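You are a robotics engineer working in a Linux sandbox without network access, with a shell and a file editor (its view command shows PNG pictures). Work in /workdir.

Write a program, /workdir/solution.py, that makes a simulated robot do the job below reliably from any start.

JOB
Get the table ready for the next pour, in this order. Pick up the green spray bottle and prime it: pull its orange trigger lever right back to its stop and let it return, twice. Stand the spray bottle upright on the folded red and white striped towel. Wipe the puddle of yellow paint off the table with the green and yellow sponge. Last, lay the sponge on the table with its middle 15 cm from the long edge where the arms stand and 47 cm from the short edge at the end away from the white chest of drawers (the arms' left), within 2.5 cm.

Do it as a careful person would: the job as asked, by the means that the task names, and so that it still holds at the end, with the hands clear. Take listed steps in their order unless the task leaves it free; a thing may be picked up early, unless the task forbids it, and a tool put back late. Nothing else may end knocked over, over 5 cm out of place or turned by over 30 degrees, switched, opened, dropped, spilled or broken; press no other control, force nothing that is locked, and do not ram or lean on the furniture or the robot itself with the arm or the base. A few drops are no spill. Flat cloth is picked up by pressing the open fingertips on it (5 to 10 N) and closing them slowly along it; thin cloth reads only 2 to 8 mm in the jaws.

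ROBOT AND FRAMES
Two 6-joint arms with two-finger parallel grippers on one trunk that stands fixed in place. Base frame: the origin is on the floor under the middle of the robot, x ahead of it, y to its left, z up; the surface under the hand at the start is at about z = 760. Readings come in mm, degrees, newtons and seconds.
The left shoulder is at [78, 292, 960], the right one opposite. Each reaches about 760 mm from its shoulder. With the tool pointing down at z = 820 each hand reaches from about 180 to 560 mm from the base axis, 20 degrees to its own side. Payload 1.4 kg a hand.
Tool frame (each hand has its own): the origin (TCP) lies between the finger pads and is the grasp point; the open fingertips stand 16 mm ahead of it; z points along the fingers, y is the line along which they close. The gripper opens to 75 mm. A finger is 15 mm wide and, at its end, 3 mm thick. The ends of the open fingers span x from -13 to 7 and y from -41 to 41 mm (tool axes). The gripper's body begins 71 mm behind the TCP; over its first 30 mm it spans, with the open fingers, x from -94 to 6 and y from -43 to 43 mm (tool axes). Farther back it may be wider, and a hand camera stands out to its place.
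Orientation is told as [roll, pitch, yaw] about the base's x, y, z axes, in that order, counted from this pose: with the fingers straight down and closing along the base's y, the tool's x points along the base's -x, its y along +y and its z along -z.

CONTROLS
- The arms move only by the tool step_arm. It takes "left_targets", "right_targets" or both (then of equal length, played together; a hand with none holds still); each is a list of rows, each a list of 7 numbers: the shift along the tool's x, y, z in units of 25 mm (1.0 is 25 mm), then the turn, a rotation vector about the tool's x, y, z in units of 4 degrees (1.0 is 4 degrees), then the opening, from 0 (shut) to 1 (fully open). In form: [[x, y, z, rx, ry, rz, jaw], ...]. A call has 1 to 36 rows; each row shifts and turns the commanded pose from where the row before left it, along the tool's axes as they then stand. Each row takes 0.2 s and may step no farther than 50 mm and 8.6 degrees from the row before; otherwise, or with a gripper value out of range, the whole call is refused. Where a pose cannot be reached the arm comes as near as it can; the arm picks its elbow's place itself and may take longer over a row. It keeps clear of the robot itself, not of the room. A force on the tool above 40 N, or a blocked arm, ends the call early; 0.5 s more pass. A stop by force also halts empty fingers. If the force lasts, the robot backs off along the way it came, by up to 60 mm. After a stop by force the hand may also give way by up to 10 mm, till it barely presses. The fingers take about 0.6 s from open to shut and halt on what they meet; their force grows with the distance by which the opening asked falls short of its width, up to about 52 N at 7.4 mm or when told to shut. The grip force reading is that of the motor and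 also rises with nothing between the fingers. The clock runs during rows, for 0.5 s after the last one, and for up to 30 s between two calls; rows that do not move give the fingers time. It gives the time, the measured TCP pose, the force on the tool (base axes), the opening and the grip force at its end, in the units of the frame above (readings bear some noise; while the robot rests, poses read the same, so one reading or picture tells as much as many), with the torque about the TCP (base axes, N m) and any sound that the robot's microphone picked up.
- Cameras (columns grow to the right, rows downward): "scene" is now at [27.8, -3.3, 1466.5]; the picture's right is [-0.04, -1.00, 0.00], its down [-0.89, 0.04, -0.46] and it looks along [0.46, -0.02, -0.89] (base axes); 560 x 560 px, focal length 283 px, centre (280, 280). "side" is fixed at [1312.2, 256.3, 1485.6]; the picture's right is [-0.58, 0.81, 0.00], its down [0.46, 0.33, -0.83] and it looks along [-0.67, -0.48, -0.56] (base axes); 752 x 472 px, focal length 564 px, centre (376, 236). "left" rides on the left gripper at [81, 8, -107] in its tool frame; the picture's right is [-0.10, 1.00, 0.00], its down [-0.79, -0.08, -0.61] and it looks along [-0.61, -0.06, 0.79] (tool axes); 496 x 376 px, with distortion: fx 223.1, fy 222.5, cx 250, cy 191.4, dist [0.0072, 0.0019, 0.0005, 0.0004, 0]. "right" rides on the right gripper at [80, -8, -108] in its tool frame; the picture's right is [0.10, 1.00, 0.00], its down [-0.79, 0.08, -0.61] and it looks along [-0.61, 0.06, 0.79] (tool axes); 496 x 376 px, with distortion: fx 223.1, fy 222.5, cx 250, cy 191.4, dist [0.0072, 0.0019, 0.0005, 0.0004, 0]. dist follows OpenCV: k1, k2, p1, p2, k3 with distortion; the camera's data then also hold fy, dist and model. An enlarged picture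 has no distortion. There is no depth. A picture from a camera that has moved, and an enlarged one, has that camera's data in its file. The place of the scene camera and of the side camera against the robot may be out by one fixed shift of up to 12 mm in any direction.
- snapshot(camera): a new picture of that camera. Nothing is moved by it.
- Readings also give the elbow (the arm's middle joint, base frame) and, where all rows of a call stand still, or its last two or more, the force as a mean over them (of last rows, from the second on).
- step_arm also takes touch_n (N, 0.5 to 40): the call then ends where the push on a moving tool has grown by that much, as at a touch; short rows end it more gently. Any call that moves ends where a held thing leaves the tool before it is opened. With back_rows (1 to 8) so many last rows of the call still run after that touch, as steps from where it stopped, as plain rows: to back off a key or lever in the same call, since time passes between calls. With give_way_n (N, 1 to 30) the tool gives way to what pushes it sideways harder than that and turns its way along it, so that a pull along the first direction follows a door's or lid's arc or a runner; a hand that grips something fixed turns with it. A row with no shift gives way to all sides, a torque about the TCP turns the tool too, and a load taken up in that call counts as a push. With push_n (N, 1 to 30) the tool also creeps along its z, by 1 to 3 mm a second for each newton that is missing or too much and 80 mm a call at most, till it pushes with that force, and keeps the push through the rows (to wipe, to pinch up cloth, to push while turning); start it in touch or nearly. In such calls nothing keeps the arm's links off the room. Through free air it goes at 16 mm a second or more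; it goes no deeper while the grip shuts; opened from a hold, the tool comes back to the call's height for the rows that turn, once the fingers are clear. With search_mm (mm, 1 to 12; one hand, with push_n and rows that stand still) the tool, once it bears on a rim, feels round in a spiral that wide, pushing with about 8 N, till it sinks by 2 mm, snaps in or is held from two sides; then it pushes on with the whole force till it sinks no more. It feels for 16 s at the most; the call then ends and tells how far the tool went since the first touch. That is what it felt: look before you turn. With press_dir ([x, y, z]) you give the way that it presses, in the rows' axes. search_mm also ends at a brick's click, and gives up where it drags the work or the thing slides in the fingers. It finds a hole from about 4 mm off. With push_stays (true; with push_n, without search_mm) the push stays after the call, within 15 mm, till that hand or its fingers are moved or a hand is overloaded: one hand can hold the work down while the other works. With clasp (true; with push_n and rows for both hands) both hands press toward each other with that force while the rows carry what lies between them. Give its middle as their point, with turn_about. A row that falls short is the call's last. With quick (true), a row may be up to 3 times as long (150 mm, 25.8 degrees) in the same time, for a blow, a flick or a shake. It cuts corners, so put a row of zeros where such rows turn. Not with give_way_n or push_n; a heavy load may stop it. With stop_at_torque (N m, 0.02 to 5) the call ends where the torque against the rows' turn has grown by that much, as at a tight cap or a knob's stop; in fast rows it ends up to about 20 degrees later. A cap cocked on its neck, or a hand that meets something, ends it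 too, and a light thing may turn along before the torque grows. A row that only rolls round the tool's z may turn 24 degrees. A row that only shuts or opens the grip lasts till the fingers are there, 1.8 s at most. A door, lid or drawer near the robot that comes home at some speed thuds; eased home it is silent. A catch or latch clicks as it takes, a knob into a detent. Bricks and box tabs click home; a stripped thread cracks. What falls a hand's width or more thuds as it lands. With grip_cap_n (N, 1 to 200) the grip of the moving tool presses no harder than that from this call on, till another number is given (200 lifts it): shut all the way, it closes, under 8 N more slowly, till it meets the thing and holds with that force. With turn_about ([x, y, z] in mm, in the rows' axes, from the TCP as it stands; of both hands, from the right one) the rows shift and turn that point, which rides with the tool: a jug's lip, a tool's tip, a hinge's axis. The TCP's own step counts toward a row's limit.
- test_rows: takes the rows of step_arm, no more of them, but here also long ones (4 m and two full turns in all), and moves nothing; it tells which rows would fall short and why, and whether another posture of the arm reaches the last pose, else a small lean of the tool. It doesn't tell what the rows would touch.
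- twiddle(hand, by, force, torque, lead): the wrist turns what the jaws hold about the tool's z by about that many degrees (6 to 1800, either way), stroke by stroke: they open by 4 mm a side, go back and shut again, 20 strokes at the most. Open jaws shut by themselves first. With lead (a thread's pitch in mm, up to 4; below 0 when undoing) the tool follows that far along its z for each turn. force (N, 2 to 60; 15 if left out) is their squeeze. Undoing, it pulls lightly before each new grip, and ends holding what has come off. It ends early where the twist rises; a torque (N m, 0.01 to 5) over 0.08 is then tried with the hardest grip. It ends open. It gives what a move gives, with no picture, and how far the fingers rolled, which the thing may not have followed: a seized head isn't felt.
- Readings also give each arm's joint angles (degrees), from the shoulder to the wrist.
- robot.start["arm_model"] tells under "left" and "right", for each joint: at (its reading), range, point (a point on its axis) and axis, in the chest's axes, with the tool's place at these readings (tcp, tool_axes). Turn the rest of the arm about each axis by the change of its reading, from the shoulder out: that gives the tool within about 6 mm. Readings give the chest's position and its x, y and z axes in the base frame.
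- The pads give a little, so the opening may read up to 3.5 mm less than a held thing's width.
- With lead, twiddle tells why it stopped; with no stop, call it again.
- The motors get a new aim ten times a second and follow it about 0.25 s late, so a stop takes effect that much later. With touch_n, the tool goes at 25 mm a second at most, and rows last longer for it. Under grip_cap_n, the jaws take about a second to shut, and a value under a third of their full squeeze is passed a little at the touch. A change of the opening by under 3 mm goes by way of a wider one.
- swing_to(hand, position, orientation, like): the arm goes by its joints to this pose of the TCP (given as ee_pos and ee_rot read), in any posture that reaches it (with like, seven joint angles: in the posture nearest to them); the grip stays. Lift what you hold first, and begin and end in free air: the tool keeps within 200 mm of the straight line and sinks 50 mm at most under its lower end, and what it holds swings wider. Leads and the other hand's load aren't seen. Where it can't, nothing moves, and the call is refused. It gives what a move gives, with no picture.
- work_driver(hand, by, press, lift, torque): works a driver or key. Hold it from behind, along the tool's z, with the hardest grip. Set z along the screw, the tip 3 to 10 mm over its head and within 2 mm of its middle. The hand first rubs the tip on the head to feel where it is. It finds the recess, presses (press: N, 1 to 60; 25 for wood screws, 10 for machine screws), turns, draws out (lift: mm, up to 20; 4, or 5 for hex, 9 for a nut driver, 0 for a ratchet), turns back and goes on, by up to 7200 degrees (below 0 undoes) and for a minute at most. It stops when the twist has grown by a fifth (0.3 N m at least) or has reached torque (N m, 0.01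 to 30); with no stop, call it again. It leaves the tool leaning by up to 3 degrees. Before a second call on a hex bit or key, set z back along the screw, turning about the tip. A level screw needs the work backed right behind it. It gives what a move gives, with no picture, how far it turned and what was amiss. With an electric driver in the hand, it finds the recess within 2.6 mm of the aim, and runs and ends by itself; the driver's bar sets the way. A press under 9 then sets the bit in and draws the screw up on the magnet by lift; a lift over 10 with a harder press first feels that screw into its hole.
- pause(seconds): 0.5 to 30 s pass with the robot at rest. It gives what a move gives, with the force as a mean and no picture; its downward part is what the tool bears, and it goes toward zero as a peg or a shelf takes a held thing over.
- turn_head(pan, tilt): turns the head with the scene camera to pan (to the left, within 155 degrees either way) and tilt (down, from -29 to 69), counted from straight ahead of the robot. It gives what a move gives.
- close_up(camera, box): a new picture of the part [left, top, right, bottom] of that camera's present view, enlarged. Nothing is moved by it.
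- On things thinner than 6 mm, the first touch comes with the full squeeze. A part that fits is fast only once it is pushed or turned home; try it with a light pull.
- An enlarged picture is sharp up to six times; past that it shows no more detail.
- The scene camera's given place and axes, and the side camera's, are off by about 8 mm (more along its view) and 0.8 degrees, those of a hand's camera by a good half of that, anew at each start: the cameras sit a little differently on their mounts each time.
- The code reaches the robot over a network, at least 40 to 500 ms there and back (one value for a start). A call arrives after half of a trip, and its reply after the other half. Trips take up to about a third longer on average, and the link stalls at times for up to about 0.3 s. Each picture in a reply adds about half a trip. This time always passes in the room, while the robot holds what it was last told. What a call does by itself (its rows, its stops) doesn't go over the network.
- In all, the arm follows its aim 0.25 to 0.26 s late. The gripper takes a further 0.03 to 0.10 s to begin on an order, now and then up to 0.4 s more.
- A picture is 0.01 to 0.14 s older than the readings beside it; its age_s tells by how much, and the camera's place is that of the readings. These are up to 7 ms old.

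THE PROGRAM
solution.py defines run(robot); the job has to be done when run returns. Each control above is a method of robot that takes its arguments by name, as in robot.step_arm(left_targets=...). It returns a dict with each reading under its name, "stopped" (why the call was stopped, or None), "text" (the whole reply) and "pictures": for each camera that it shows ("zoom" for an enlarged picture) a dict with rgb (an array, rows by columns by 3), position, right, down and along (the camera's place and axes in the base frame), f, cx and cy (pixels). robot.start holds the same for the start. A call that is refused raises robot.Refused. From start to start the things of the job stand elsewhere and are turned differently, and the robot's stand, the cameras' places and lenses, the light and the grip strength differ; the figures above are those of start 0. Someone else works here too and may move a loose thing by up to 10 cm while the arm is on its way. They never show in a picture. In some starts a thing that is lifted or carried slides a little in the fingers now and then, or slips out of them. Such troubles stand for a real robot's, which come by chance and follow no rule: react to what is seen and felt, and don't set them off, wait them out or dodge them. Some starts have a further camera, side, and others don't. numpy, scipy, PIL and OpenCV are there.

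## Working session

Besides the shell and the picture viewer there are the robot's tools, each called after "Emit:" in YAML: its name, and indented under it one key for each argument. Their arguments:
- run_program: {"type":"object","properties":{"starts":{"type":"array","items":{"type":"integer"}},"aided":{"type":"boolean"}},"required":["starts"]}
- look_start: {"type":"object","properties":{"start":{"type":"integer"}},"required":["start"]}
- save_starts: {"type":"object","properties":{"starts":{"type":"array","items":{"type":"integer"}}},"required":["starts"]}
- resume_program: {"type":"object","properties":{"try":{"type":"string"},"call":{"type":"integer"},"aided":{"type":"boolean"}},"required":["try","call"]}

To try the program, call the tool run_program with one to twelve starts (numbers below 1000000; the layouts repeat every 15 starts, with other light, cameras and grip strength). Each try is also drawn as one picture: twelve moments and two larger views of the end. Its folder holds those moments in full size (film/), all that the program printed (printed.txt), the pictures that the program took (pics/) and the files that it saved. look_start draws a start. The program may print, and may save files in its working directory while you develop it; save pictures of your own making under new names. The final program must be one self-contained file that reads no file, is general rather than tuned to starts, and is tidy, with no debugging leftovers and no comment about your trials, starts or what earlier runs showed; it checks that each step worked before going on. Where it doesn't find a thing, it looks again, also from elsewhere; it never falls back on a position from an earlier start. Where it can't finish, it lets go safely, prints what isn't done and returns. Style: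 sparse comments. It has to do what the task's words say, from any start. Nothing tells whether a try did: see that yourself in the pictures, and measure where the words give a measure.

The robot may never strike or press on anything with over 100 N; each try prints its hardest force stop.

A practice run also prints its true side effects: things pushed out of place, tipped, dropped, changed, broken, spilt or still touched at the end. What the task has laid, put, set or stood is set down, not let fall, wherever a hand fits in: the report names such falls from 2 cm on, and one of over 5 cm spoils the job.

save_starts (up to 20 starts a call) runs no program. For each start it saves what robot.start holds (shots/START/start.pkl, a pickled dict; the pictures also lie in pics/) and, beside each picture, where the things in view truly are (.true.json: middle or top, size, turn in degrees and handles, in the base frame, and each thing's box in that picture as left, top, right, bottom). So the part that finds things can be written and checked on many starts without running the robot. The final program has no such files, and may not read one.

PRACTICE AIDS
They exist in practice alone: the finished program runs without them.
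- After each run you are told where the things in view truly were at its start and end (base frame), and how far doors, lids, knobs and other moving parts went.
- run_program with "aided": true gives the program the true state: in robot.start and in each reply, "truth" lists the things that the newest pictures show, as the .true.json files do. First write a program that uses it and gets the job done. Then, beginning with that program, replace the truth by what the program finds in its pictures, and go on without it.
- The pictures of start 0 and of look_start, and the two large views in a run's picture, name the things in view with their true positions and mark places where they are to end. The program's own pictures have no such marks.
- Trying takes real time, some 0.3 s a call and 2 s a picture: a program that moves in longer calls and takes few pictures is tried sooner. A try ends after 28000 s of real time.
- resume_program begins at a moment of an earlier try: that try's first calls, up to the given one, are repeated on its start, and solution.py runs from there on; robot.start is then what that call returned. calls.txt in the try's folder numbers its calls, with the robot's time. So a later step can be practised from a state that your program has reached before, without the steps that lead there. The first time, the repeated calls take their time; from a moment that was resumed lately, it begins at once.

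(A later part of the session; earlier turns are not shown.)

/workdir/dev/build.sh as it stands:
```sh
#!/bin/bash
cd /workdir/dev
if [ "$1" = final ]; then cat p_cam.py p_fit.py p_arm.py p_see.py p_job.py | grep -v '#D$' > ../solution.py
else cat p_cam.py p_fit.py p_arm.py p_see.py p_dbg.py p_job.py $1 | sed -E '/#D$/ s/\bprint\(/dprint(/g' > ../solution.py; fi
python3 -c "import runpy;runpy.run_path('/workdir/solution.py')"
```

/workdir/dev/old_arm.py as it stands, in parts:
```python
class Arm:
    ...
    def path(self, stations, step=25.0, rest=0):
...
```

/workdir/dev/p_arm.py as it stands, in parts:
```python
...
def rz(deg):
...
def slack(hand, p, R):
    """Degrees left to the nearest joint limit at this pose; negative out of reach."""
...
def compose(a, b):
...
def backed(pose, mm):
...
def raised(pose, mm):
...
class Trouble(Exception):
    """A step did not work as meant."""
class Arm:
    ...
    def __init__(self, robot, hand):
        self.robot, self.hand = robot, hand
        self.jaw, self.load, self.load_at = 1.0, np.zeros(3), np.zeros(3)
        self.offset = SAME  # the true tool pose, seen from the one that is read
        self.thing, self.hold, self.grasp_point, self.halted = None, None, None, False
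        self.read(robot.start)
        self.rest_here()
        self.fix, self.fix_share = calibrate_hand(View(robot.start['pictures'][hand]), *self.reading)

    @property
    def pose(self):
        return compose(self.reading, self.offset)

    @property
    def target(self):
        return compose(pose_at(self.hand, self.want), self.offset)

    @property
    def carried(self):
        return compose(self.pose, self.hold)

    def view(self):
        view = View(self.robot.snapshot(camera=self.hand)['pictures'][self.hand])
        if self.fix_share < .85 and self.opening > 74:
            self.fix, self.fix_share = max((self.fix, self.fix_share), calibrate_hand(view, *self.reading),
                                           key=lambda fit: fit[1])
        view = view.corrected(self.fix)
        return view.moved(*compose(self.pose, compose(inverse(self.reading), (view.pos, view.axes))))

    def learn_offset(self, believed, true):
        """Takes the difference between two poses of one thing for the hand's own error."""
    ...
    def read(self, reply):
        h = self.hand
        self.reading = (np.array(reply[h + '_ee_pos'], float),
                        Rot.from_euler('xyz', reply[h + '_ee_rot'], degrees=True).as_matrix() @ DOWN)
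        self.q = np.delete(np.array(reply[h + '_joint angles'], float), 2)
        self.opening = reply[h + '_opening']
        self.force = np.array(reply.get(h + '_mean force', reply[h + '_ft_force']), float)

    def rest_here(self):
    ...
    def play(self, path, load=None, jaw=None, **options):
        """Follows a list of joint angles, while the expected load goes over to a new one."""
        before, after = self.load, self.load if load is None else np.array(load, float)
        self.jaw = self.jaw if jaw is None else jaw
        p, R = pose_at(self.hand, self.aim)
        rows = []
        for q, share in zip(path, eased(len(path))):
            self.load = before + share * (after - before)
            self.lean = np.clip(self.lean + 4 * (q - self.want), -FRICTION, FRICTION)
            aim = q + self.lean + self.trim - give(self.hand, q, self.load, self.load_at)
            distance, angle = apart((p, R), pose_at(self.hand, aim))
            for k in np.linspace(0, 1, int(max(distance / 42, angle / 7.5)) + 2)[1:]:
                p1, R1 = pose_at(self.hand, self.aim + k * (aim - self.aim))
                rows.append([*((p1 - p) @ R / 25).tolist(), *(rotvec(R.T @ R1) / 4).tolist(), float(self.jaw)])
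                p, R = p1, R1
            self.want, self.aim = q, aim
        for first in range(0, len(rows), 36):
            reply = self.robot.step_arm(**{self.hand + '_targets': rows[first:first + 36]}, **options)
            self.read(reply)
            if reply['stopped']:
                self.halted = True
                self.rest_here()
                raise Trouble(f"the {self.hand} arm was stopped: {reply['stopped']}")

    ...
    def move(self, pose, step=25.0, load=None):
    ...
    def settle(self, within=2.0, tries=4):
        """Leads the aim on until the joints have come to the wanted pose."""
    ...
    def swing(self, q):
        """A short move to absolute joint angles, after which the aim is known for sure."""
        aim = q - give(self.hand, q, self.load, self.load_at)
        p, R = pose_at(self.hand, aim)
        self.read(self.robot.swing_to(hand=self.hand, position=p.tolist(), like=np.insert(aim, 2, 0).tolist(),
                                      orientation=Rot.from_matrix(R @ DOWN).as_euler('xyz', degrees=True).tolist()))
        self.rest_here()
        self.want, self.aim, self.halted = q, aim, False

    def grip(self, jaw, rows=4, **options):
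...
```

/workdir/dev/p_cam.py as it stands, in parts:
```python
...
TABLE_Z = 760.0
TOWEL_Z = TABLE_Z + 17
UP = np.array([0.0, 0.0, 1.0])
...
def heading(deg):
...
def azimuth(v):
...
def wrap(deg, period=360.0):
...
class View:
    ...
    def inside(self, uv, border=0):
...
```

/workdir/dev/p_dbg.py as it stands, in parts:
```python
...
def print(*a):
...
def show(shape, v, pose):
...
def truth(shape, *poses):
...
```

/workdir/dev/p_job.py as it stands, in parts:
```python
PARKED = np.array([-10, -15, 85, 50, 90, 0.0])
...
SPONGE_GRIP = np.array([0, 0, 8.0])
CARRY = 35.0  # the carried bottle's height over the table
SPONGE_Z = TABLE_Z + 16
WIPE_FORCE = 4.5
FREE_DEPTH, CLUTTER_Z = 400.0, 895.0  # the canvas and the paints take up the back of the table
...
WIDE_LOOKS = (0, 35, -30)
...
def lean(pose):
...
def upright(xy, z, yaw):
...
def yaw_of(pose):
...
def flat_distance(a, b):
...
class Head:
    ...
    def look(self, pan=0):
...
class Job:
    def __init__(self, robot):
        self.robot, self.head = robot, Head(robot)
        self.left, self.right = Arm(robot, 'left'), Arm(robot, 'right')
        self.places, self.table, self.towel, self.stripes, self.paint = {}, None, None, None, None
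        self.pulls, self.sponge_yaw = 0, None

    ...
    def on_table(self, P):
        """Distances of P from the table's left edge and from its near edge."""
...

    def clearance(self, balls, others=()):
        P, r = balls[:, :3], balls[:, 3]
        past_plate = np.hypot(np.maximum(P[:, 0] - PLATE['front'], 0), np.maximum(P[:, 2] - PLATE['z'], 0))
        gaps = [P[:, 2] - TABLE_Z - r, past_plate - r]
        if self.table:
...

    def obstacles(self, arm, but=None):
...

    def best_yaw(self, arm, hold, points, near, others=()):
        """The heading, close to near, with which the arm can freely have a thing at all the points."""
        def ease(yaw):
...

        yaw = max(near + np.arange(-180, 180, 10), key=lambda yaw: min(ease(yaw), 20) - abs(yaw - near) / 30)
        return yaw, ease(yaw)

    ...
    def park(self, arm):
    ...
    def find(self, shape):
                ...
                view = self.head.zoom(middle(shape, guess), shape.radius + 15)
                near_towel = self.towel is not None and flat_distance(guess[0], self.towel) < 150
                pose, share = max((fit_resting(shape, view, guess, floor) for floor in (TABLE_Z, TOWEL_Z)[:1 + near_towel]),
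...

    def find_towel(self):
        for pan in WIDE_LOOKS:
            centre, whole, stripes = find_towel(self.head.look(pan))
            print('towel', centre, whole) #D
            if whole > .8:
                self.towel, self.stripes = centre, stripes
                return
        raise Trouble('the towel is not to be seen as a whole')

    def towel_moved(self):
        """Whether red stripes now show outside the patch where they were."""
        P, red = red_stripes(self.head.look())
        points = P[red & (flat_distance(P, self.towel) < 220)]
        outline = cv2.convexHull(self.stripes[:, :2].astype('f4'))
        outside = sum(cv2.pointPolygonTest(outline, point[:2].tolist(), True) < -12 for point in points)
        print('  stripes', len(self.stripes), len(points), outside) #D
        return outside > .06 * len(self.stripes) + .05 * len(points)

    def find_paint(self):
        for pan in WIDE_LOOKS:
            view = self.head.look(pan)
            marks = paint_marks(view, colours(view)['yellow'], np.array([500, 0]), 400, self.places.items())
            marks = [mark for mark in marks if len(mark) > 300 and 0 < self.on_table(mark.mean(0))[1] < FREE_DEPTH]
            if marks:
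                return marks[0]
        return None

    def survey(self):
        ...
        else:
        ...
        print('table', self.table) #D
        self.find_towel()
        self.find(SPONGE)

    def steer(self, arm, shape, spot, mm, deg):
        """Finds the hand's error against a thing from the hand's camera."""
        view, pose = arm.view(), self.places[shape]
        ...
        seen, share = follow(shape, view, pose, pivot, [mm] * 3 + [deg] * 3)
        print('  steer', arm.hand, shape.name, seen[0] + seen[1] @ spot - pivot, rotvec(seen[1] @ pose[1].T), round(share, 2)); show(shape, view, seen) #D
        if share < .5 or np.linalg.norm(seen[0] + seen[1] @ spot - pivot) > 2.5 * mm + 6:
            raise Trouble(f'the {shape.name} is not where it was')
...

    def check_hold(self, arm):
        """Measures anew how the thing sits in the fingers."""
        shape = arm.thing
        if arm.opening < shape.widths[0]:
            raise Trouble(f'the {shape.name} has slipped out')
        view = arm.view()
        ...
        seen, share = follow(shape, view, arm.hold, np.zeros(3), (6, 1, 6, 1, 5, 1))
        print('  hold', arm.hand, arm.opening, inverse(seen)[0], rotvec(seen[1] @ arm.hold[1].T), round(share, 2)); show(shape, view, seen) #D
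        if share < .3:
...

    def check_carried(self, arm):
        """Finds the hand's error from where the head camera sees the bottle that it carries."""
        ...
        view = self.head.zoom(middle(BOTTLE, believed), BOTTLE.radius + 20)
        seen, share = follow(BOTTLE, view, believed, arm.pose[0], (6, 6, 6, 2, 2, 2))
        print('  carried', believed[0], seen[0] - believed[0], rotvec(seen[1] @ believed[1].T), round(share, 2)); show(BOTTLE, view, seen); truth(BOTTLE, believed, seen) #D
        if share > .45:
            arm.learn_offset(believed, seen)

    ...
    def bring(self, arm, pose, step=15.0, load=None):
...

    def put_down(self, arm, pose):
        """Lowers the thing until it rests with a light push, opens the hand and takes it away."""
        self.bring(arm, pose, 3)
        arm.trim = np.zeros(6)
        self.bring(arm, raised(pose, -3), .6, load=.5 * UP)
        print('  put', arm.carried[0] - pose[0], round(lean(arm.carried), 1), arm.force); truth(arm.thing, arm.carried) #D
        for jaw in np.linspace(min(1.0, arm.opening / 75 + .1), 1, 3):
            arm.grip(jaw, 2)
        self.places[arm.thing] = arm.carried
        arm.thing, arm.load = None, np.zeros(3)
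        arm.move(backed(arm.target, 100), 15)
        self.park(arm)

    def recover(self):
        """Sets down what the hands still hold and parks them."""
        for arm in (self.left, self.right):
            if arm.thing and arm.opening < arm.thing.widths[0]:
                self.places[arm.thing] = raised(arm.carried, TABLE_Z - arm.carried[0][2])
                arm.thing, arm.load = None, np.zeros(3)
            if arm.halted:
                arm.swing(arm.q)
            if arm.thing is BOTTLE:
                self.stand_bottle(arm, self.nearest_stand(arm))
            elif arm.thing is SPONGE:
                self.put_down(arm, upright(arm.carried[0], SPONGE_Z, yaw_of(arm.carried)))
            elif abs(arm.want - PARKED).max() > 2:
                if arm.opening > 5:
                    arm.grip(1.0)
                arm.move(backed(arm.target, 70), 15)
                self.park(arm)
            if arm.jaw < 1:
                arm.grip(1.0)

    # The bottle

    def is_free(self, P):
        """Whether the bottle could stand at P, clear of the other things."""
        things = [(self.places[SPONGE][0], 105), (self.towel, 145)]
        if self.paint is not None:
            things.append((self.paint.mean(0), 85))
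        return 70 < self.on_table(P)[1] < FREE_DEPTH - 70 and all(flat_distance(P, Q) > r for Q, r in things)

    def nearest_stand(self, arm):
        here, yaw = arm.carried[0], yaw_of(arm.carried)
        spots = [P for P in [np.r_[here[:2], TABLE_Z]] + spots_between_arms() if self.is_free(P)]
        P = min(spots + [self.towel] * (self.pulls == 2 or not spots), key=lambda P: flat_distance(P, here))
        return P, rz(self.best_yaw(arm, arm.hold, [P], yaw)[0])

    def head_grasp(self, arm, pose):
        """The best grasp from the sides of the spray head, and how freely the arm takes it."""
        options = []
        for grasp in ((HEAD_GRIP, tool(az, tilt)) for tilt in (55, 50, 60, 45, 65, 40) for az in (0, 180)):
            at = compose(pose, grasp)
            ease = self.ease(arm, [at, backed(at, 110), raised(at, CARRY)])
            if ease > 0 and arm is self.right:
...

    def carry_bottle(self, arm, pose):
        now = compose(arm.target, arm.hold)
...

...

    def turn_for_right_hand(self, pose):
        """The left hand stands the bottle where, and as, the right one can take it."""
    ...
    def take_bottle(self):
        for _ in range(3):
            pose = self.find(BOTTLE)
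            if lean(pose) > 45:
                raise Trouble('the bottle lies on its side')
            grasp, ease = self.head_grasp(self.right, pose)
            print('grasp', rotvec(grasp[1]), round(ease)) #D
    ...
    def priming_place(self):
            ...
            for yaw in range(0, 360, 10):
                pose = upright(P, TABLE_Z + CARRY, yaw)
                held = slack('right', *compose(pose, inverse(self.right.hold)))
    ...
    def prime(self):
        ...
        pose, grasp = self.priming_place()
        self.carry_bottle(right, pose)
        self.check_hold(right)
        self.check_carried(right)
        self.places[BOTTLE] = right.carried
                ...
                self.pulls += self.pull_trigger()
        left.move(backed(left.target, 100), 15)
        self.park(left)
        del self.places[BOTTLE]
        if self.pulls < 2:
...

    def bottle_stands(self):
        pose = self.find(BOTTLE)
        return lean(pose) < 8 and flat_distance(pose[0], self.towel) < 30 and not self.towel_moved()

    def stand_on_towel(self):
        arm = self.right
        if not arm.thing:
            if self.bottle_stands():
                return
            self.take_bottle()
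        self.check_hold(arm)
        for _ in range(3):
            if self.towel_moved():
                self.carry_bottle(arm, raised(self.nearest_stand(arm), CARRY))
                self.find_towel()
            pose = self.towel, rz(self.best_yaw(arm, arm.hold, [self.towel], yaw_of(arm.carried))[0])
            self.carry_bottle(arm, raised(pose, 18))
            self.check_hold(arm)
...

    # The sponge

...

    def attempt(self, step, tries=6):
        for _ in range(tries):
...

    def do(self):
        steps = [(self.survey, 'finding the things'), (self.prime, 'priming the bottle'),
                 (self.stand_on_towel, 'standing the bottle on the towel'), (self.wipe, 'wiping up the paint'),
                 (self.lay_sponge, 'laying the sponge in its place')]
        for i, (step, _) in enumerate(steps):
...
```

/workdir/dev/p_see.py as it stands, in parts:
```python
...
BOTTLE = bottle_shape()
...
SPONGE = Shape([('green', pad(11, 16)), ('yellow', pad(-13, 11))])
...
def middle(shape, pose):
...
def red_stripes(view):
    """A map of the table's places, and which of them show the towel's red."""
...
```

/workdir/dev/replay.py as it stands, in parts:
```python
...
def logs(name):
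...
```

```bash
cd /workdir/dev; cp p_job.py p_job_v1.py; cp p_arm.py p_arm_v1.py; cp p_see.py p_see_v1.py
python3 - <<'E'
import re
def sub(s,a,b,n=1):
    assert s.count(a)>=1,a
    assert n!=1 or s.count(a)==1,a
    return s.replace(a,b)
def between(s,a,b,new):
    i=s.index(a);j=s.index(b,i);return s[:i]+new+s[j:]
s=open('p_arm.py').read()
s=sub(s,"self.thing, self.hold, self.grasp_point, self.halted = None, None, None, False","self.thing, self.hold, self.grasp_point = None, None, None")
s=sub(s,'''                self.halted = True
                self.rest_here()
''','')
s=sub(s,"self.want, self.aim, self.halted = q, aim, False","self.want, self.aim = q, aim")
s=sub(s,'''        self.opening = reply[h + '_opening']
''','''        self.opening, self.squeeze = reply[h + '_opening'], reply[h + '_grasp_force']
''')
s=sub(s,'''reply[h + '_ft_force']), float)
''','''reply[h + '_ft_force']), float) #D
''')
s=sub(s,'''    def view(self):
''','''    @property
    def holds(self):
        return self.opening > self.thing.widths[0] and self.squeeze > 3

    def view(self):
''')
open('p_arm.py','w').write(s)

s=open('p_job.py').read()
s=sub(s,"CARRY = 35.0  # the carried bottle's height over the table\n","""LOW, PRIMING_HEIGHT = 15.0, 35.0  # the bottle's base over the ground
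HOP = 30.0  # so short a move that it cannot drag over a bottle that has slipped down
""")
s=sub(s,"self.places, self.table, self.towel, self.stripes, self.paint = {}, None, None, None, None","self.places, self.table, self.towel, self.stripes, self.paint = {}, None, None, None, None")
s=sub(s,'''    def clearance(self, balls''','''    def off_towel(self, P):
        """How far P lies outside the patch of red stripes; negative inside."""
        return -cv2.pointPolygonTest(self.towel_outline, P[:2].tolist(), True)

    def clearance(self, balls''')
s=sub(s,"self.places, self.table, self.towel, self.stripes, self.paint = {}, None, None, None, None","self.places, self.table, self.towel, self.towel_outline, self.paint = {}, None, None, None, None")
s=sub(s,"near_towel = self.towel is not None and flat_distance(guess[0], self.towel) < 150","near_towel = self.off_towel(middle(shape, guess)) < shape.radius")
s=between(s,"    def find_towel(self):","    def find_paint(self):",'''    def find_towel(self):
        if self.towel is not None and not self.towel_moved():
            return
        for pan in WIDE_LOOKS:
            centre, whole, stripes = find_towel(self.head.look(pan))
            print('towel', centre, whole) #D
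            if whole > .8:
                self.towel, self.towel_outline = centre, cv2.convexHull(stripes[:, :2].astype('f4'))
                return
        raise Trouble('the towel is not to be seen as a whole')

    def towel_moved(self):
        """Whether red stripes now show outside their patch; if so, the patch grows to take them in."""
        P, red = red_stripes(self.head.look())
        points = P[red & (flat_distance(P, self.towel) < 220)]
        outside = sum(self.off_towel(point) > 12 for point in points)
        print('  stripes', len(points), outside) #D
        if outside > 130 + .05 * len(points):
            self.towel = None
            self.towel_outline = cv2.convexHull(np.vstack([self.towel_outline[:, 0], points[:, :2]]).astype('f4'))
        return self.towel is None

''')
s=sub(s,"        if arm.opening < shape.widths[0]:\n            raise Trouble(f'the {shape.name} has slipped out')","        if not arm.holds:\n            raise Trouble(f'the {shape.name} has slipped out')")
s=sub(s,"print('  hold', arm.hand, arm.opening,","print('  hold', arm.hand, arm.opening, arm.squeeze,")
s=sub(s,"show(shape, view, seen) #D\n        if share < .3","show(shape, view, seen); truth(shape, compose(arm.pose, seen)) #D\n        if share < .3")
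s=between(s,"    def put_down(self","    # The bottle",'''    def put_down(self, arm, pose):
        """Lowers the thing until it rests with a light push, and lets it go."""
        self.bring(arm, pose, 3)
        arm.trim = np.zeros(6)
        self.bring(arm, raised(pose, -3), .6, load=.5 * UP)
        print('  put', arm.carried[0] - pose[0], round(lean(arm.carried), 1), arm.force); truth(arm.thing, arm.carried) #D
        for jaw in np.linspace(min(1.0, arm.opening / 75 + .1), 1, 3):
            arm.grip(jaw, 2)
        arm.forget_load(self.places)
        self.retreat(arm)

    def retreat(self, arm):
        """Takes the open hand back and up, as far as it can go there, and parks it."""
        if abs(arm.want - PARKED).max() > 5:
            back = next((backed(arm.target, mm) for mm in (100, 70, 40) if slack(arm.hand, *backed(arm.target, mm)) > 0), None)
            if back:
                arm.move(back, 15)
            if self.ease(arm, [raised(arm.target, 60)], self.obstacles(arm)) > 8:
                arm.move(raised(arm.target, 60), 20)
        self.park(arm)

    def recover(self):
        """Sets down what the hands still hold and parks them."""
        reply = self.robot.pause(seconds=1)
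        for arm in (self.left, self.right):
            arm.read(reply)
            if arm.thing and not arm.holds:
                arm.forget_load(self.places)
            arm.swing(arm.q)
        for arm in (self.left, self.right):
            if arm.thing is BOTTLE:
                self.stand_bottle(arm, self.nearest_stand(arm), watch=False)
            elif arm.thing is SPONGE:
                self.put_down(arm, upright(arm.carried[0], SPONGE_Z, yaw_of(arm.carried)))
            else:
                arm.grip(1.0)
                self.retreat(arm)

''')
s=s.replace("arm.forget_load(self.places)","self.note_release(arm)")
s=sub(s,'''    def put_down(self''','''    def note_release(self, arm):
        self.places[arm.thing] = arm.carried
        arm.thing, arm.load = None, np.zeros(3)

    def put_down(self''')
s=between(s,"    def is_free(self","    def head_grasp(self",'''    def is_free(self, P):
        """Whether the bottle could stand at P, clear of the other things."""
        return (70 < self.on_table(P)[1] < FREE_DEPTH - 70 and self.off_towel(P) > 60
                and flat_distance(P, self.places[SPONGE][0]) > 105
                and (self.paint is None or flat_distance(P, self.paint).min() > 50))

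    def nearest_stand(self, arm):
        here, yaw = arm.carried[0], yaw_of(arm.carried)
        around = [np.r_[here[:2], TABLE_Z] + r * heading(az) for r in range(0, 241, 20) for az in range(0, 360, 30)]
        spots = [P for P in around if self.is_free(P)] + [self.towel] * (self.pulls == 2 and self.towel is not None)
        for P in sorted(spots, key=lambda P: flat_distance(P, here)):
            turned, ease = self.best_yaw(arm, arm.hold, [P], yaw, enough=3)
            if ease > 2:
                return P, rz(turned)
        return upright(here, TABLE_Z if self.off_towel(here) > 0 else TOWEL_Z, yaw)

''')
s=sub(s,"def best_yaw(self, arm, hold, points, near, others=()):","def best_yaw(self, arm, hold, points, near, others=(), enough=20):")
s=sub(s,"min(ease(yaw), 20) - abs","min(ease(yaw), enough) - abs")
s=sub(s,"raised(at, CARRY)","raised(at, PRIMING_HEIGHT)")
s=between(s,"    def carry_bottle(self","    def turn_for_right_hand(self",'''    def route(self, a, b, count):
        """Points from a to b, in a bow round the sponge if it lies in the way."""
        t, side = np.linspace(0, 1, count + 1)[:, None], heading(azimuth(b - a) + 90)
        bows = [a + t * (b - a) + bow * np.sin(np.pi * t) * side for bow in (0, 30, -30, 60, -60, 100, -100)]
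        return max(bows, key=lambda P: min(flat_distance(P, self.places[SPONGE][0]).min(), 100))

    def carry_bottle(self, arm, pose, watch=True):
        """Carries the bottle low over the ground, and checks the hold after each hop."""
        def hop(to):
            self.bring(arm, to, 12)
            if watch:
                self.check_hold(arm)
                if self.towel_moved():
                    raise Trouble('the towel has been moved')
            elif not arm.holds:
                raise Trouble('the bottle has slipped out')

        now = compose(arm.target, arm.hold)
        spin = wrap(yaw_of(pose) - yaw_of(now))
        count = int(max(flat_distance(now[0], pose[0]) / HOP, abs(spin) / 45)) + 1
        points, yaws = self.route(now[0], pose[0], count), yaw_of(now) + np.linspace(0, spin, count + 1)
        z = now[0][2]
        for i in range(count):
            before, z = z, LOW + (TOWEL_Z if min(map(self.off_towel, points[i:i + 2])) < 65 else TABLE_Z)
            if z > before + 3:
                hop(upright(points[i], z, yaws[i]))
            hop(upright(points[i + 1], z, yaws[i + 1]))
        if abs(pose[0][2] - z) > 1:
            hop(pose)
        arm.settle(3)

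    def stand_bottle(self, arm, pose, watch=True):
        self.carry_bottle(arm, raised(pose, LOW), watch)
        self.check_carried(arm)
        self.bring(arm, raised(pose, 10), 5)
        arm.settle(3)
        self.put_down(arm, pose)

''')
s=sub(s,"pose = upright(P, TABLE_Z + CARRY, yaw)","pose = upright(P, TABLE_Z + PRIMING_HEIGHT, yaw)")
s=sub(s,'''        self.find(BOTTLE)
        self.paint = self.find_paint()
        self.take_bottle()
''','''        self.find_towel()
        self.find(BOTTLE)
        self.paint = self.find_paint()
        self.take_bottle()
''')
s=sub(s,'''        self.carry_bottle(right, pose)
        self.check_hold(right)
''','''        self.carry_bottle(right, pose)
''')
s=sub(s,'''        left.move(backed(left.target, 100), 15)
        self.park(left)
        del''','''        self.retreat(left)
        del''')
s=between(s,"    def bottle_stands(self","    # The sponge",'''    def bottle_stands(self):
        self.find_towel()
        pose = self.find(BOTTLE)
        return lean(pose) < 8 and flat_distance(pose[0], self.towel) < 35

    def stand_on_towel(self):
        arm = self.right
        if not arm.thing:
            if self.bottle_stands():
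                return
            self.take_bottle()
        self.check_hold(arm)
        self.stand_bottle(arm, (self.towel, rz(self.best_yaw(arm, arm.hold, [self.towel], yaw_of(arm.carried))[0])))
        if not self.bottle_stands():
            raise Trouble('the bottle does not stand on the middle of the towel')

''')
s=between(s,"    def attempt(self","    def do(self",'''    def attempt(self, step, tries=8):
        for _ in range(tries):
            try:
                step()
                return True
            except Exception as trouble:
                print(f'{step.__name__}: {trouble}')
                if not isinstance(trouble, Trouble): print(__import__('traceback').format_exc()) #D
            for _ in range(3):
                try:
                    self.recover()
                    break
                except Exception as trouble:
                    print(f'letting go: {trouble}')
                    if not isinstance(trouble, Trouble): print(__import__('traceback').format_exc()) #D
        return False

''')
s=sub(s,"(self.lay_sponge, 'laying the sponge in its place')]","(self.lay_sponge, 'laying the sponge in its place'), (self.stand_on_towel, 'the last check of the bottle')]")
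open('p_job.py','w').write(s)
E
./build.sh; grep -n "CARRY\|halted\|stripes" p_job.py p_arm.py; python3 - <<'E'
import sys; sys.path.insert(0,'/workdir/dev')
from replay import logs
for nm in ('012_start2','012_start14','011_start1'):
    print([(r['left_opening'],r['left_grasp_force']) for n,k,r in logs(nm) if 'left_targets' in k and r['left_opening']<50])
E
```

```text
p_job.py:94:        """How far P lies outside the patch of red stripes; negative inside."""
p_job.py:175:            centre, whole, stripes = find_towel(self.head.look(pan))
p_job.py:178:                self.towel, self.towel_outline = centre, cv2.convexHull(stripes[:, :2].astype('f4'))
p_job.py:183:        """Whether red stripes now show outside their patch; if so, the patch grows to take them in."""
p_job.py:184:        P, red = red_stripes(self.head.look())
p_job.py:187:        print('  stripes', len(points), outside) #D
[(42.5, 7.0), (38.1, 7.5), (38.1, 7.5), (38.1, 7.4), (38.1, 7.8), (38.1, 8.3), (37.9, 9.4), (38.0, 8.0), (38.0, 8.8), (38.0, 8.1), (38.2, 9.1), (38.4, 9.2), (38.4, 8.3), (38.4, 8.8), (38.4, 8.6), (38.4, 9.0), (38.4, 8.9), (38.3, 8.1), (38.3, 8.0), (38.3, 8.0), (38.3, 7.7), (38.3, 7.6), (38.3, 8.2), (38.3, 8.3), (38.3, 8.2), (45.7, 6.1)]
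[(48.9, 32.1), (41.5, 7.6), (38.9, 7.3), (38.9, 7.6), (38.9, 7.2), (38.9, 7.7), (38.8, 7.9), (38.8, 7.9), (38.8, 8.5), (38.8, 8.3), (39.1, 7.7), (38.9, 8.2), (39.2, 8.2), (38.9, 7.9), (38.9, 8.0), (38.9, 8.2), (38.9, 7.9), (38.8, 7.5), (38.8, 7.1), (38.8, 7.5), (38.8, 7.5), (38.8, 7.1), (38.8, 7.6), (38.8, 7.4), (38.8, 7.3), (38.8, 7.6), (38.8, 7.6), (47.2, 6.6)]
[(24.0, 59.1), (24.0, 58.8), (23.9, 59.0), (23.9, 58.8), (23.9, 58.4), (23.9, 59.6), (23.9, 59.0), (23.9, 59.0), (31.7, 0.0), (44.6, 7.7), (40.4, 8.2), (40.4, 8.2), (40.4, 7.8), (40.4, 7.9), (40.5, 8.9), (40.5, 8.9), (40.5, 9.8), (40.5, 8.6), (40.5, 7.5), (40.4, 8.5), (40.2, 7.7), (40.3, 8.7), (40.3, 8.3), (40.6, 9.2), (40.5, 8.3), (40.5, 8.0), (40.5, 7.9), (40.5, 7.8), (40.5, 7.9), (40.5, 8.3), (40.5, 7.6), (40.5, 8.3), (46.9, 6.7)]
```

```bash
cd /workdir/dev; python3 - <<'E'
s=open('p_job.py').read()
s=s.replace('''        self.find(BOTTLE)
        self.paint = self.find_paint()
''','''        self.find(BOTTLE)
        self.find_paint()
''')
s=s.replace('''            if marks:
                return marks[0]
        return None
''','''            if marks:
                self.paint = marks[0]
                return
''')
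s=s.replace('''        paint = self.find_paint()
        paint = self.paint = self.paint if paint is None else paint
        if paint is None:''','''        self.find_paint()
        paint = self.paint
        if paint is None:''')
open('p_job.py','w').write(s)
E
./build.sh
cat > summ.py <<'E'
import sys,glob,os,re
for d in sorted(sum((glob.glob('/workdir/runs/'+a+'_*') for a in sys.argv[1:]),[]),key=lambda d:(d.split('_')[0],int(d.split('start')[1]))):
    T=open(d+'/dbg.txt').read()
    tr=re.findall(r'\]   trigger (\S+) (\S+) (\S+)',T)
    st=[float(x) for x in re.findall(r'steer .* (\S+)\n',T)]
    hb=[float(x) for x in re.findall(r'hold \w+ 2\d\.\d \d\d\.\d .* (\S+)\n',T)]
    hs=[float(x) for x in re.findall(r'hold \w+ [345]\d\.\d .* (\S+)\n',T)]
    ca=[float(x) for x in re.findall(r'carried .* (\S+)\n',T)]
    mn=lambda v:min(v) if v else None
    print(os.path.basename(d),'trig',[t[0]+'/'+t[1][:2] for t in tr],'steer',mn(st),'holdB',mn(hb),'holdS',mn(hs),'carried',mn(ca),'rubs',T.count(' rub '),'travel',mn([int(x) for x in re.findall(r'travel \w+ \d (\S+)',T)]),'off',[x[:4] for x in re.findall(r'sponge off (\S+)',T)])
E
python3 summ.py 012
```

```text
012_start2 trig ['20/52', '0/74', '20/52', '0/75'] steer 0.75 holdB None holdS 0.59 carried 0.81 rubs 1 travel 16 off ['3.74']
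012_start3 trig ['18/52', '0/75', '18/51', '0/75'] steer 0.69 holdB None holdS None carried 0.84 rubs 0 travel 18 off []
012_start4 trig ['20/51', '0/74', '20/51', '0/74'] steer 0.68 holdB None holdS 0.55 carried 0.73 rubs 1 travel 35 off ['1.93']
012_start5 trig ['20/51', '0/75', '20/52', '0/75'] steer 0.67 holdB None holdS 0.68 carried 0.85 rubs 1 travel 29 off ['2.39']
012_start7 trig ['18/51', '0/75', '18/52', '0/75'] steer 0.79 holdB None holdS 0.53 carried 0.7 rubs 1 travel 35 off ['7.94']
012_start8 trig ['18/51', '0/74', '18/52', '0/74'] steer 0.75 holdB None holdS 0.6 carried 0.21 rubs 1 travel 35 off ['3.48']
012_start10 trig ['20/52', '0/74', '20/52', '0/75'] steer 0.78 holdB None holdS 0.54 carried 0.57 rubs 1 travel 34 off ['1.79']
012_start11 trig ['20/52', '0/74', '20/52', '0/74'] steer 0.62 holdB None holdS 0.51 carried 0.68 rubs 1 travel 35 off ['2.42']
012_start12 trig ['18/52', '0/75', '18/52', '0/74'] steer 0.76 holdB None holdS 0.61 carried 0.74 rubs 1 travel 20 off ['1.92']
012_start13 trig ['18/52', '0/74', '18/52', '0/74'] steer 0.71 holdB None holdS 0.56 carried 0.85 rubs 1 travel 16 off ['3.31']
012_start14 trig ['18/48', '0/75', '20/50', '0/75'] steer 0.66 holdB None holdS 0.6 carried 0.63 rubs 1 travel 35 off ['3.61']
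```

Emit:
run_program:
  starts: [2,3,4,20]
  aided: true

```text
start 2: the program ran to its end; ended at 286 s after 177 calls; force stops 0; side effects: none; picture: runs/013_start2/film.png
truly, at the start (base frame, mm): small spray bottle middle [393.0, 74.0, 872.0], turned 11.0 degrees; small spray bottle trigger middle [363.0, 69.0, 940.0], turned to -0.0 degrees (shut 0.0, open 20.0); folded tea towel middle [423.0, -187.0, 768.0], turned -178.0 degrees; sponge middle [442.0, 209.0, 776.0]; table front edge top [355.0, -300.0, 760.0], turned -90.0 degrees; stand cup middle [687.0, 123.0, 786.0], turned -80.0 degrees
truly, at the end (base frame, mm): small spray bottle middle [411.0, -190.0, 889.0], turned 70.0 degrees; small spray bottle trigger middle [401.0, -219.0, 957.0], turned to -0.0 degrees (shut 0.0, open 20.0); folded tea towel middle [423.0, -187.0, 768.0], turned -178.0 degrees; sponge middle [383.0, 149.0, 776.0]; table front edge top [355.0, -300.0, 760.0], turned -90.0 degrees
truly, parts that move: small spray bottle trigger turns from 0 (shut) to 20 (open) degrees: -0 at the start, -0 to 20 on the way, -0 at the end; teal paint bottle nozzle turns from 0 (shut) to 180 (open) degrees: 0 at the start, 0 to 0 on the way, 0 at the end; gold paint bottle nozzle turns from 0 (shut) to 180 (open) degrees: -0 at the start, -0 to -0 on the way, -0 at the end; cream paint bottle nozzle turns from 0 (shut) to 180 (open) degrees: 0 at the start, 0 to 0 on the way, 0 at the end; dryer switch slides from 0 (shut) to 16 (open) mm: -0 at the start, -0 to -0 on the way, -0 at the end
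[177 281s] Done.

start 3: the program ran to its end; ended at 325 s after 169 calls; force stops 0; side effects: none; picture: runs/013_start3/film.png
truly, at the start (base frame, mm): small spray bottle middle [453.0, -8.0, 872.0], turned 12.0 degrees; small spray bottle trigger middle [423.0, -14.0, 940.0], turned to -0.0 degrees (shut 0.0, open 20.0); folded tea towel middle [588.0, -220.0, 768.0], turned 10.0 degrees; sponge middle [339.0, 55.0, 776.0]; table front edge top [605.0, -244.0, 760.0], turned -45.0 degrees; stand cup middle [540.0, 291.0, 786.0], turned -35.0 degrees; dryer switch middle [254.0, 507.0, 788.0], slid to -0.0 (shut 0.0, open 16.0)
truly, at the end (base frame, mm): small spray bottle middle [581.0, -225.0, 889.0], turned 60.0 degrees; small spray bottle trigger middle [565.0, -252.0, 957.0], turned to -0.0 degrees (shut 0.0, open 20.0); folded tea towel middle [588.0, -220.0, 768.0], turned 10.0 degrees; sponge middle [312.0, 94.0, 776.0]; table front edge top [605.0, -244.0, 760.0], turned -45.0 degrees; stand cup middle [540.0, 291.0, 786.0], turned -35.0 degrees
truly, parts that move: small spray bottle trigger turns from 0 (shut) to 20 (open) degrees: -0 at the start, -0 to 20 on the way, -0 at the end; dryer switch slides from 0 (shut) to 16 (open) mm: -0 at the start, -0 to -0 on the way, -0 at the end; teal paint bottle nozzle turns from 0 (shut) to 180 (open) degrees: 0 at the start, 0 to 0 on the way, 0 at the end; gold paint bottle nozzle turns from 0 (shut) to 180 (open) degrees: -0 at the start, -0 to -0 on the way, -0 at the end
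[169 318s] Done.

start 4: the program ran to its end; ended at 451 s after 280 calls; force stops 0; side effects: none; picture: runs/013_start4/film.png
truly, at the start (base frame, mm): small spray bottle middle [488.0, 33.0, 872.0], turned -76.0 degrees; small spray bottle trigger middle [480.0, 63.0, 940.0], turned to -0.0 degrees (shut 0.0, open 20.0); folded tea towel middle [472.0, -266.0, 768.0], turned -83.0 degrees; sponge middle [478.0, 191.0, 776.0]; table front edge top [405.0, -250.0, 760.0], turned -90.0 degrees
truly, at the end (base frame, mm): small spray bottle middle [463.0, -271.0, 889.0], turned 58.0 degrees; small spray bottle trigger middle [447.0, -297.0, 957.0], turned to -0.0 degrees (shut 0.0, open 20.0); folded tea towel middle [472.0, -266.0, 768.0], turned -83.0 degrees; sponge middle [431.0, 196.0, 776.0]; table front edge top [405.0, -250.0, 760.0], turned -90.0 degrees
truly, parts that move: small spray bottle trigger turns from 0 (shut) to 20 (open) degrees: -0 at the start, -0 to 20 on the way, -0 at the end; teal paint bottle nozzle turns from 0 (shut) to 180 (open) degrees: 0 at the start, 0 to 0 on the way, 0 at the end; dark blue paint bottle nozzle turns from 0 (shut) to 180 (open) degrees: 0 at the start, 0 to 0 on the way, 0 at the end
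[153 222s] stand_on_towel: the bottle has slid too far in the fingers
[280 446s] Done.

start 20: the program ran to its end; ended at 246 s after 162 calls; force stops 0; side effects: none; picture: runs/013_start20/film.png
truly, at the start (base frame, mm): small spray bottle middle [431.0, 46.0, 872.0], turned 52.0 degrees; small spray bottle trigger middle [412.0, 22.0, 940.0], turned to -0.0 degrees (shut 0.0, open 20.0); folded tea towel middle [433.0, -177.0, 768.0], turned -138.0 degrees; sponge middle [473.0, 173.0, 776.0]; table front edge top [405.0, -300.0, 760.0], turned -90.0 degrees
truly, at the end (base frame, mm): small spray bottle middle [420.0, -182.0, 889.0], turned 69.0 degrees; small spray bottle trigger middle [409.0, -210.0, 957.0], turned to -0.0 degrees (shut 0.0, open 20.0); folded tea towel middle [433.0, -177.0, 768.0], turned -138.0 degrees; sponge middle [434.0, 144.0, 776.0]; table front edge top [405.0, -300.0, 760.0], turned -90.0 degrees
truly, parts that move: small spray bottle trigger turns from 0 (shut) to 20 (open) degrees: -0 at the start, -0 to 20 on the way, -0 at the end; teal paint bottle nozzle turns from 0 (shut) to 180 (open) degrees: 0 at the start, 0 to 0 on the way, 0 at the end; gold paint bottle nozzle turns from 0 (shut) to 180 (open) degrees: -0 at the start, -0 to -0 on the way, -0 at the end
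[162 242s] Done.
```

```bash
cd /workdir/dev; python3 summ.py 013; grep -v "settle\|stripes" ../runs/013_start4/dbg.txt | cut -c1-130 | grep -A1 "hold\|\*\*\*\|turn to\|carried\|prime at\|put" | grep -v '^--' | head -120
```

```text
013_start2 trig ['20/52', '0/74', '20/52', '0/75'] steer 0.75 holdB 0.84 holdS 0.53 carried 0.82 rubs 1 travel 14 off ['4.35']
013_start3 trig ['18/52', '0/75', '18/52', '2/74'] steer 0.72 holdB 0.9 holdS 0.6 carried 0.85 rubs 1 travel 20 off ['2.14']
013_start4 trig ['20/52', '0/75', '20/52', '0/74'] steer 0.75 holdB 0.82 holdS 0.55 carried 0.54 rubs 1 travel 25 off ['5.06']
013_start20 trig ['20/51', '0/74', '20/51', '0/74'] steer 0.76 holdB 0.8 holdS 0.56 carried 0.86 rubs 1 travel 33 off ['2.02']
[18 16s] turn to [488.3  24.5 760.1] 179.05156982421312 21.25
[18 16s]   travel left 2 35
[36 50s]   hold left 23.9 59.2 [  3.4   0.1 203.3] [ 0.1 -0.6 -0. ] 0.91
[36 50s]      truth-mine [ 1.8  0.3 -0.7] tilt 0 [0.6]
[39 54s]   hold left 23.9 58.8 [  3.2   0.1 202.8] [-0.1 -0.1  0.1] 0.91
[39 54s]      truth-mine [ 1.1  0.6 -2.5] tilt 1 [0.2]
[42 61s]   hold left 23.9 58.9 [  3.2   0.1 203. ] [ 0.2 -0.3  0. ] 0.94
[42 61s]      truth-mine [ 2.   4.6 -5.4] tilt 3 [0.5]
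[45 68s]   hold left 23.9 58.8 [  3.   -0.1 202.9] [ 0.1 -0.2  0.2] 0.9
[45 68s]      truth-mine [ 2.   7.2 -5.4] tilt 3 [0.6]
[47 68s]   carried [490.   27.4 777.1] [-5.9 10.8 -3.9] [ 2.2  2.1 -0.5] 0.54
[47 68s]      truth-mine [ 2.   7.2 -5.4] [ 3.9  0.6 -1.7] tilt 3 [0.6, 3.0]
[51 77s]   put [-0.3 -0.6 -0.3] 0.2 [ 0.4 -1.   5.4]
[51 77s]      truth-mine [ 4.3  1.  -0.1] tilt 0 [0.2]
[74 115s]   hold right 23.9 58.6 [  1.6   0.2 204.2] [ 0.1 -0.4 -0.1] 0.92
[74 115s]      truth-mine [ 1.1  0.8 -0.6] tilt 0 [0.4]
[75 118s] prime at [488.6  22.2 795. ] -90.00000000000001 0 22.0
[77 120s]   hold right 23.9 58.9 [  1.4   0.3 204.3] [-0.1 -0.  -0.1] 0.92
[77 120s]      truth-mine [-0.2  1.2 -3.5] tilt 1 [0.7]
[80 126s]   hold right 23.9 59.3 [  1.9   0.4 204.3] [-0.1  0.5 -0.1] 0.9
[80 126s]      truth-mine [-11.    2.   -5.3] tilt 3 [0.8]
[83 131s]   hold right 23.9 58.8 [  2.7  -0.3 204.6] [ 0.2 -0.2  0.6] 0.88
[83 131s]      truth-mine [-18.6  -3.5  -2.6] tilt 5 [0.7]
[86 137s]   hold right 23.9 59.1 [  3.    0.  204.6] [-0.   0.3 -0.6] 0.88
[86 137s]      truth-mine [-22.1 -11.    2.9] tilt 6 [1.7]
[89 140s]   hold right 23.9 59.2 [  3.1  -0.3 204.5] [-0.1  0.  -0.1] 0.91
[89 140s]      truth-mine [-22.3 -10.7   3.6] tilt 7 [1.3]
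[93 143s]   carried [489.1  24.3 796.8] [-38.8 -11.    5.8] [ 0.2  7.3 -0.6] 0.87
[93 143s]      truth-mine [-21.7 -10.6   3.8] [ 3.   0.9 -1.1] tilt 7 [0.4, 7.0]
[133 203s]   hold right 23.9 58.5 [  5.    0.9 204.5] [-0.5  0.3  0.4] 0.86
[133 203s]      truth-mine [ 2.   1.4 -1.3] tilt 8 [7.6]
[135 205s]   hold right 23.9 59.0 [  4.1  -0.3 204.5] [ 0.3  0.4 -0.1] 0.82
[135 205s]      truth-mine [ 2.1  0.9 -3.3] tilt 1 [1.1]
[138 208s]   hold right 23.9 59.0 [  3.8  -0.4 204.7] [ 0.1  0.  -0. ] 0.9
[138 208s]      truth-mine [ 1.9  2.  -2.8] tilt 1 [0.7]
[141 211s]   hold right 23.9 59.1 [  4.1  -0.1 204.9] [-0.   0.1 -0.2] 0.88
[141 211s]      truth-mine [ 3.   2.5 -2.6] tilt 1 [0.8]
[144 214s]   hold right 23.9 59.2 [  2.8  -0.2 210.7] [-0.2 -0.8  0.1] 0.86
[144 214s]      truth-mine [ 3.   3.  -2.7] tilt 0 [0.3]
[147 216s]   hold right 23.9 59.1 [  2.6  -0.1 210.4] [-0.  -0.1 -0. ] 0.85
[147 216s]      truth-mine [ 4.3  3.3 -3.2] tilt 1 [0.8]
[150 219s]   hold right 23.9 59.1 [  3.2   0.  210.8] [0.1 0.2 0.1] 0.88
[150 219s]      truth-mine [ 4.7  2.1 -3.2] tilt 1 [1.1]
[153 222s]   hold right 23.9 59.1 [  2.9  -0.1 216. ] [-0.1 -0.  -0.1] 0.88
[153 222s]      truth-mine [ 4.8  4.1 -2.9] tilt 1 [0.5]
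[153 222s] *** stand_on_towel: the bottle has slid too far in the fingers
[163 235s]   carried [ 427.3 -134.1  775.3] [ 4.7 -0.  -3. ] [-0.7 -0.4  0.3] 0.83
[163 235s]      truth-mine [ 5.3  1.  -2.7] [ 1.4 -0.4  0.2] tilt 1 [0.2, 1.0]
[166 241s]   put [-0.3  0.8 -1.9] 0.4 [-1.4  0.7  3.8]
[166 241s]      truth-mine [2.5 0.9 1.6] tilt 0 [0.4]
[188 281s]   hold right 23.8 59.1 [  6.    0.1 202.1] [-0.1  0.1 -0. ] 0.91
[188 281s]      truth-mine [ 1.6 -1.  -0.4] tilt 0 [0.1]
[190 284s]   hold right 23.8 58.7 [  5.8  -0.1 201.9] [0.  0.1 0. ] 0.9
[190 284s]      truth-mine [-0.3 -0.8 -2.4] tilt 0 [0.6]
[192 286s]   hold right 23.8 59.0 [  6.1  -0.  202. ] [ 0. -0.  0.] 0.89
[192 286s]      truth-mine [-1.1  1.2 -2.8] tilt 0 [0.5]
[195 289s]   hold right 23.8 58.9 [  5.9  -0.  201.8] [-0.   0.   0.1] 0.89
[195 289s]      truth-mine [-0.9  3.  -1.5] tilt 1 [0.9]
[198 292s]   hold right 23.8 58.9 [  6.1   0.1 201.9] [-0.1 -0.2 -0. ] 0.9
[198 292s]      truth-mine [-0.9  3.8 -0.8] tilt 1 [1.0]
[201 294s]   hold right 23.8 59.2 [  5.7   0.2 202. ] [ 0.  -0.1 -0. ] 0.91
[201 294s]      truth-mine [-0.1  5.8  0.3] tilt 1 [1.1]
[204 297s]   hold right 23.8 59.0 [  5.8  -0.1 201.9] [ 0.1 -0.  -0. ] 0.9
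[204 297s]      truth-mine [0.2 6.8 0.5] tilt 1 [1.2]
[207 300s]   hold right 23.8 59.0 [  5.5   0.1 201.9] [-0.  -0.2  0. ] 0.9
[207 300s]      truth-mine [1.  7.9 0.9] tilt 1 [1.2]
[210 302s]   carried [ 467.1 -259.6  794.2] [-1.4  8.9  1.4] [ 0.3  0.3 -0.6] 0.84
[210 302s]      truth-mine [1.3 5.9 1.5] [ 2.3 -2.4  0.1] tilt 1 [0.9, 0.9]
[213 308s]   put [ 0.7 -0.7 -3. ] 0.1 [ 0.8 -0.1  3.1]
[213 308s]      truth-mine [ 3.1 -0.4  2.5] tilt 0 [0.1]
[236 350s]   hold left 44.4 7.4 [3.  0.3 5.2] [-0.8 -0.6 -0.2] 0.82
[236 350s]      truth-mine [0.7 2.8 0.6] tilt None [0.9]
[241 364s]   hold left 42.8 6.9 [4.2 0.8 7.8] [ 0.1  0.  -0.1] 0.71
[241 364s]      truth-mine [-2.2  3.  -1.1] tilt None [0.3]
[261 419s]   hold left 31.4 11.6 [ 3.4  0.7 10.8] [ 0.   0.  -0.3] 0.55
[261 419s]      truth-mine [1.1 2.6 3.3] tilt None [1.2]
[268 430s]   put [-3.   0.6 -2.4] 0.1 [-0.5  0.8  2.2]
[268 430s]      truth-mine [0.1 1.1 4.4] tilt None [0.1]
[280 446s] *** Done.
```

```bash
cd /workdir/dev; python3 - <<'E'
def sub(s,a,b):
    assert s.count(a)==1,a
    return s.replace(a,b)
s=open('p_job.py').read()
s=sub(s,'''                raise Trouble('the bottle has slipped out')

''','''                raise Trouble('the bottle has slipped out')
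            self.check_carried(arm)

''')
s=sub(s,'''            hop(pose)
        arm.settle(3)
''','''            hop(pose)
''')
s=sub(s,'''        self.check_carried(arm)
        self.bring(arm, raised(pose, 10), 5)
''','''        self.bring(arm, raised(pose, 10), 5)
''')
s=sub(s,'''        self.carry_bottle(right, pose)
        self.check_carried(right)
''','''        self.carry_bottle(right, pose)
''')
s=sub(s,"if share > .45:\n            arm.learn_offset(believed, seen)","if share > .5:\n            arm.learn_offset(believed, seen)")
s=sub(s,"(6, 6, 6, 2, 2, 2))","(5, 5, 5, 2, 2, 2))")
open('p_job.py','w').write(s)
E
./build.sh
```

```text
(no output)
```

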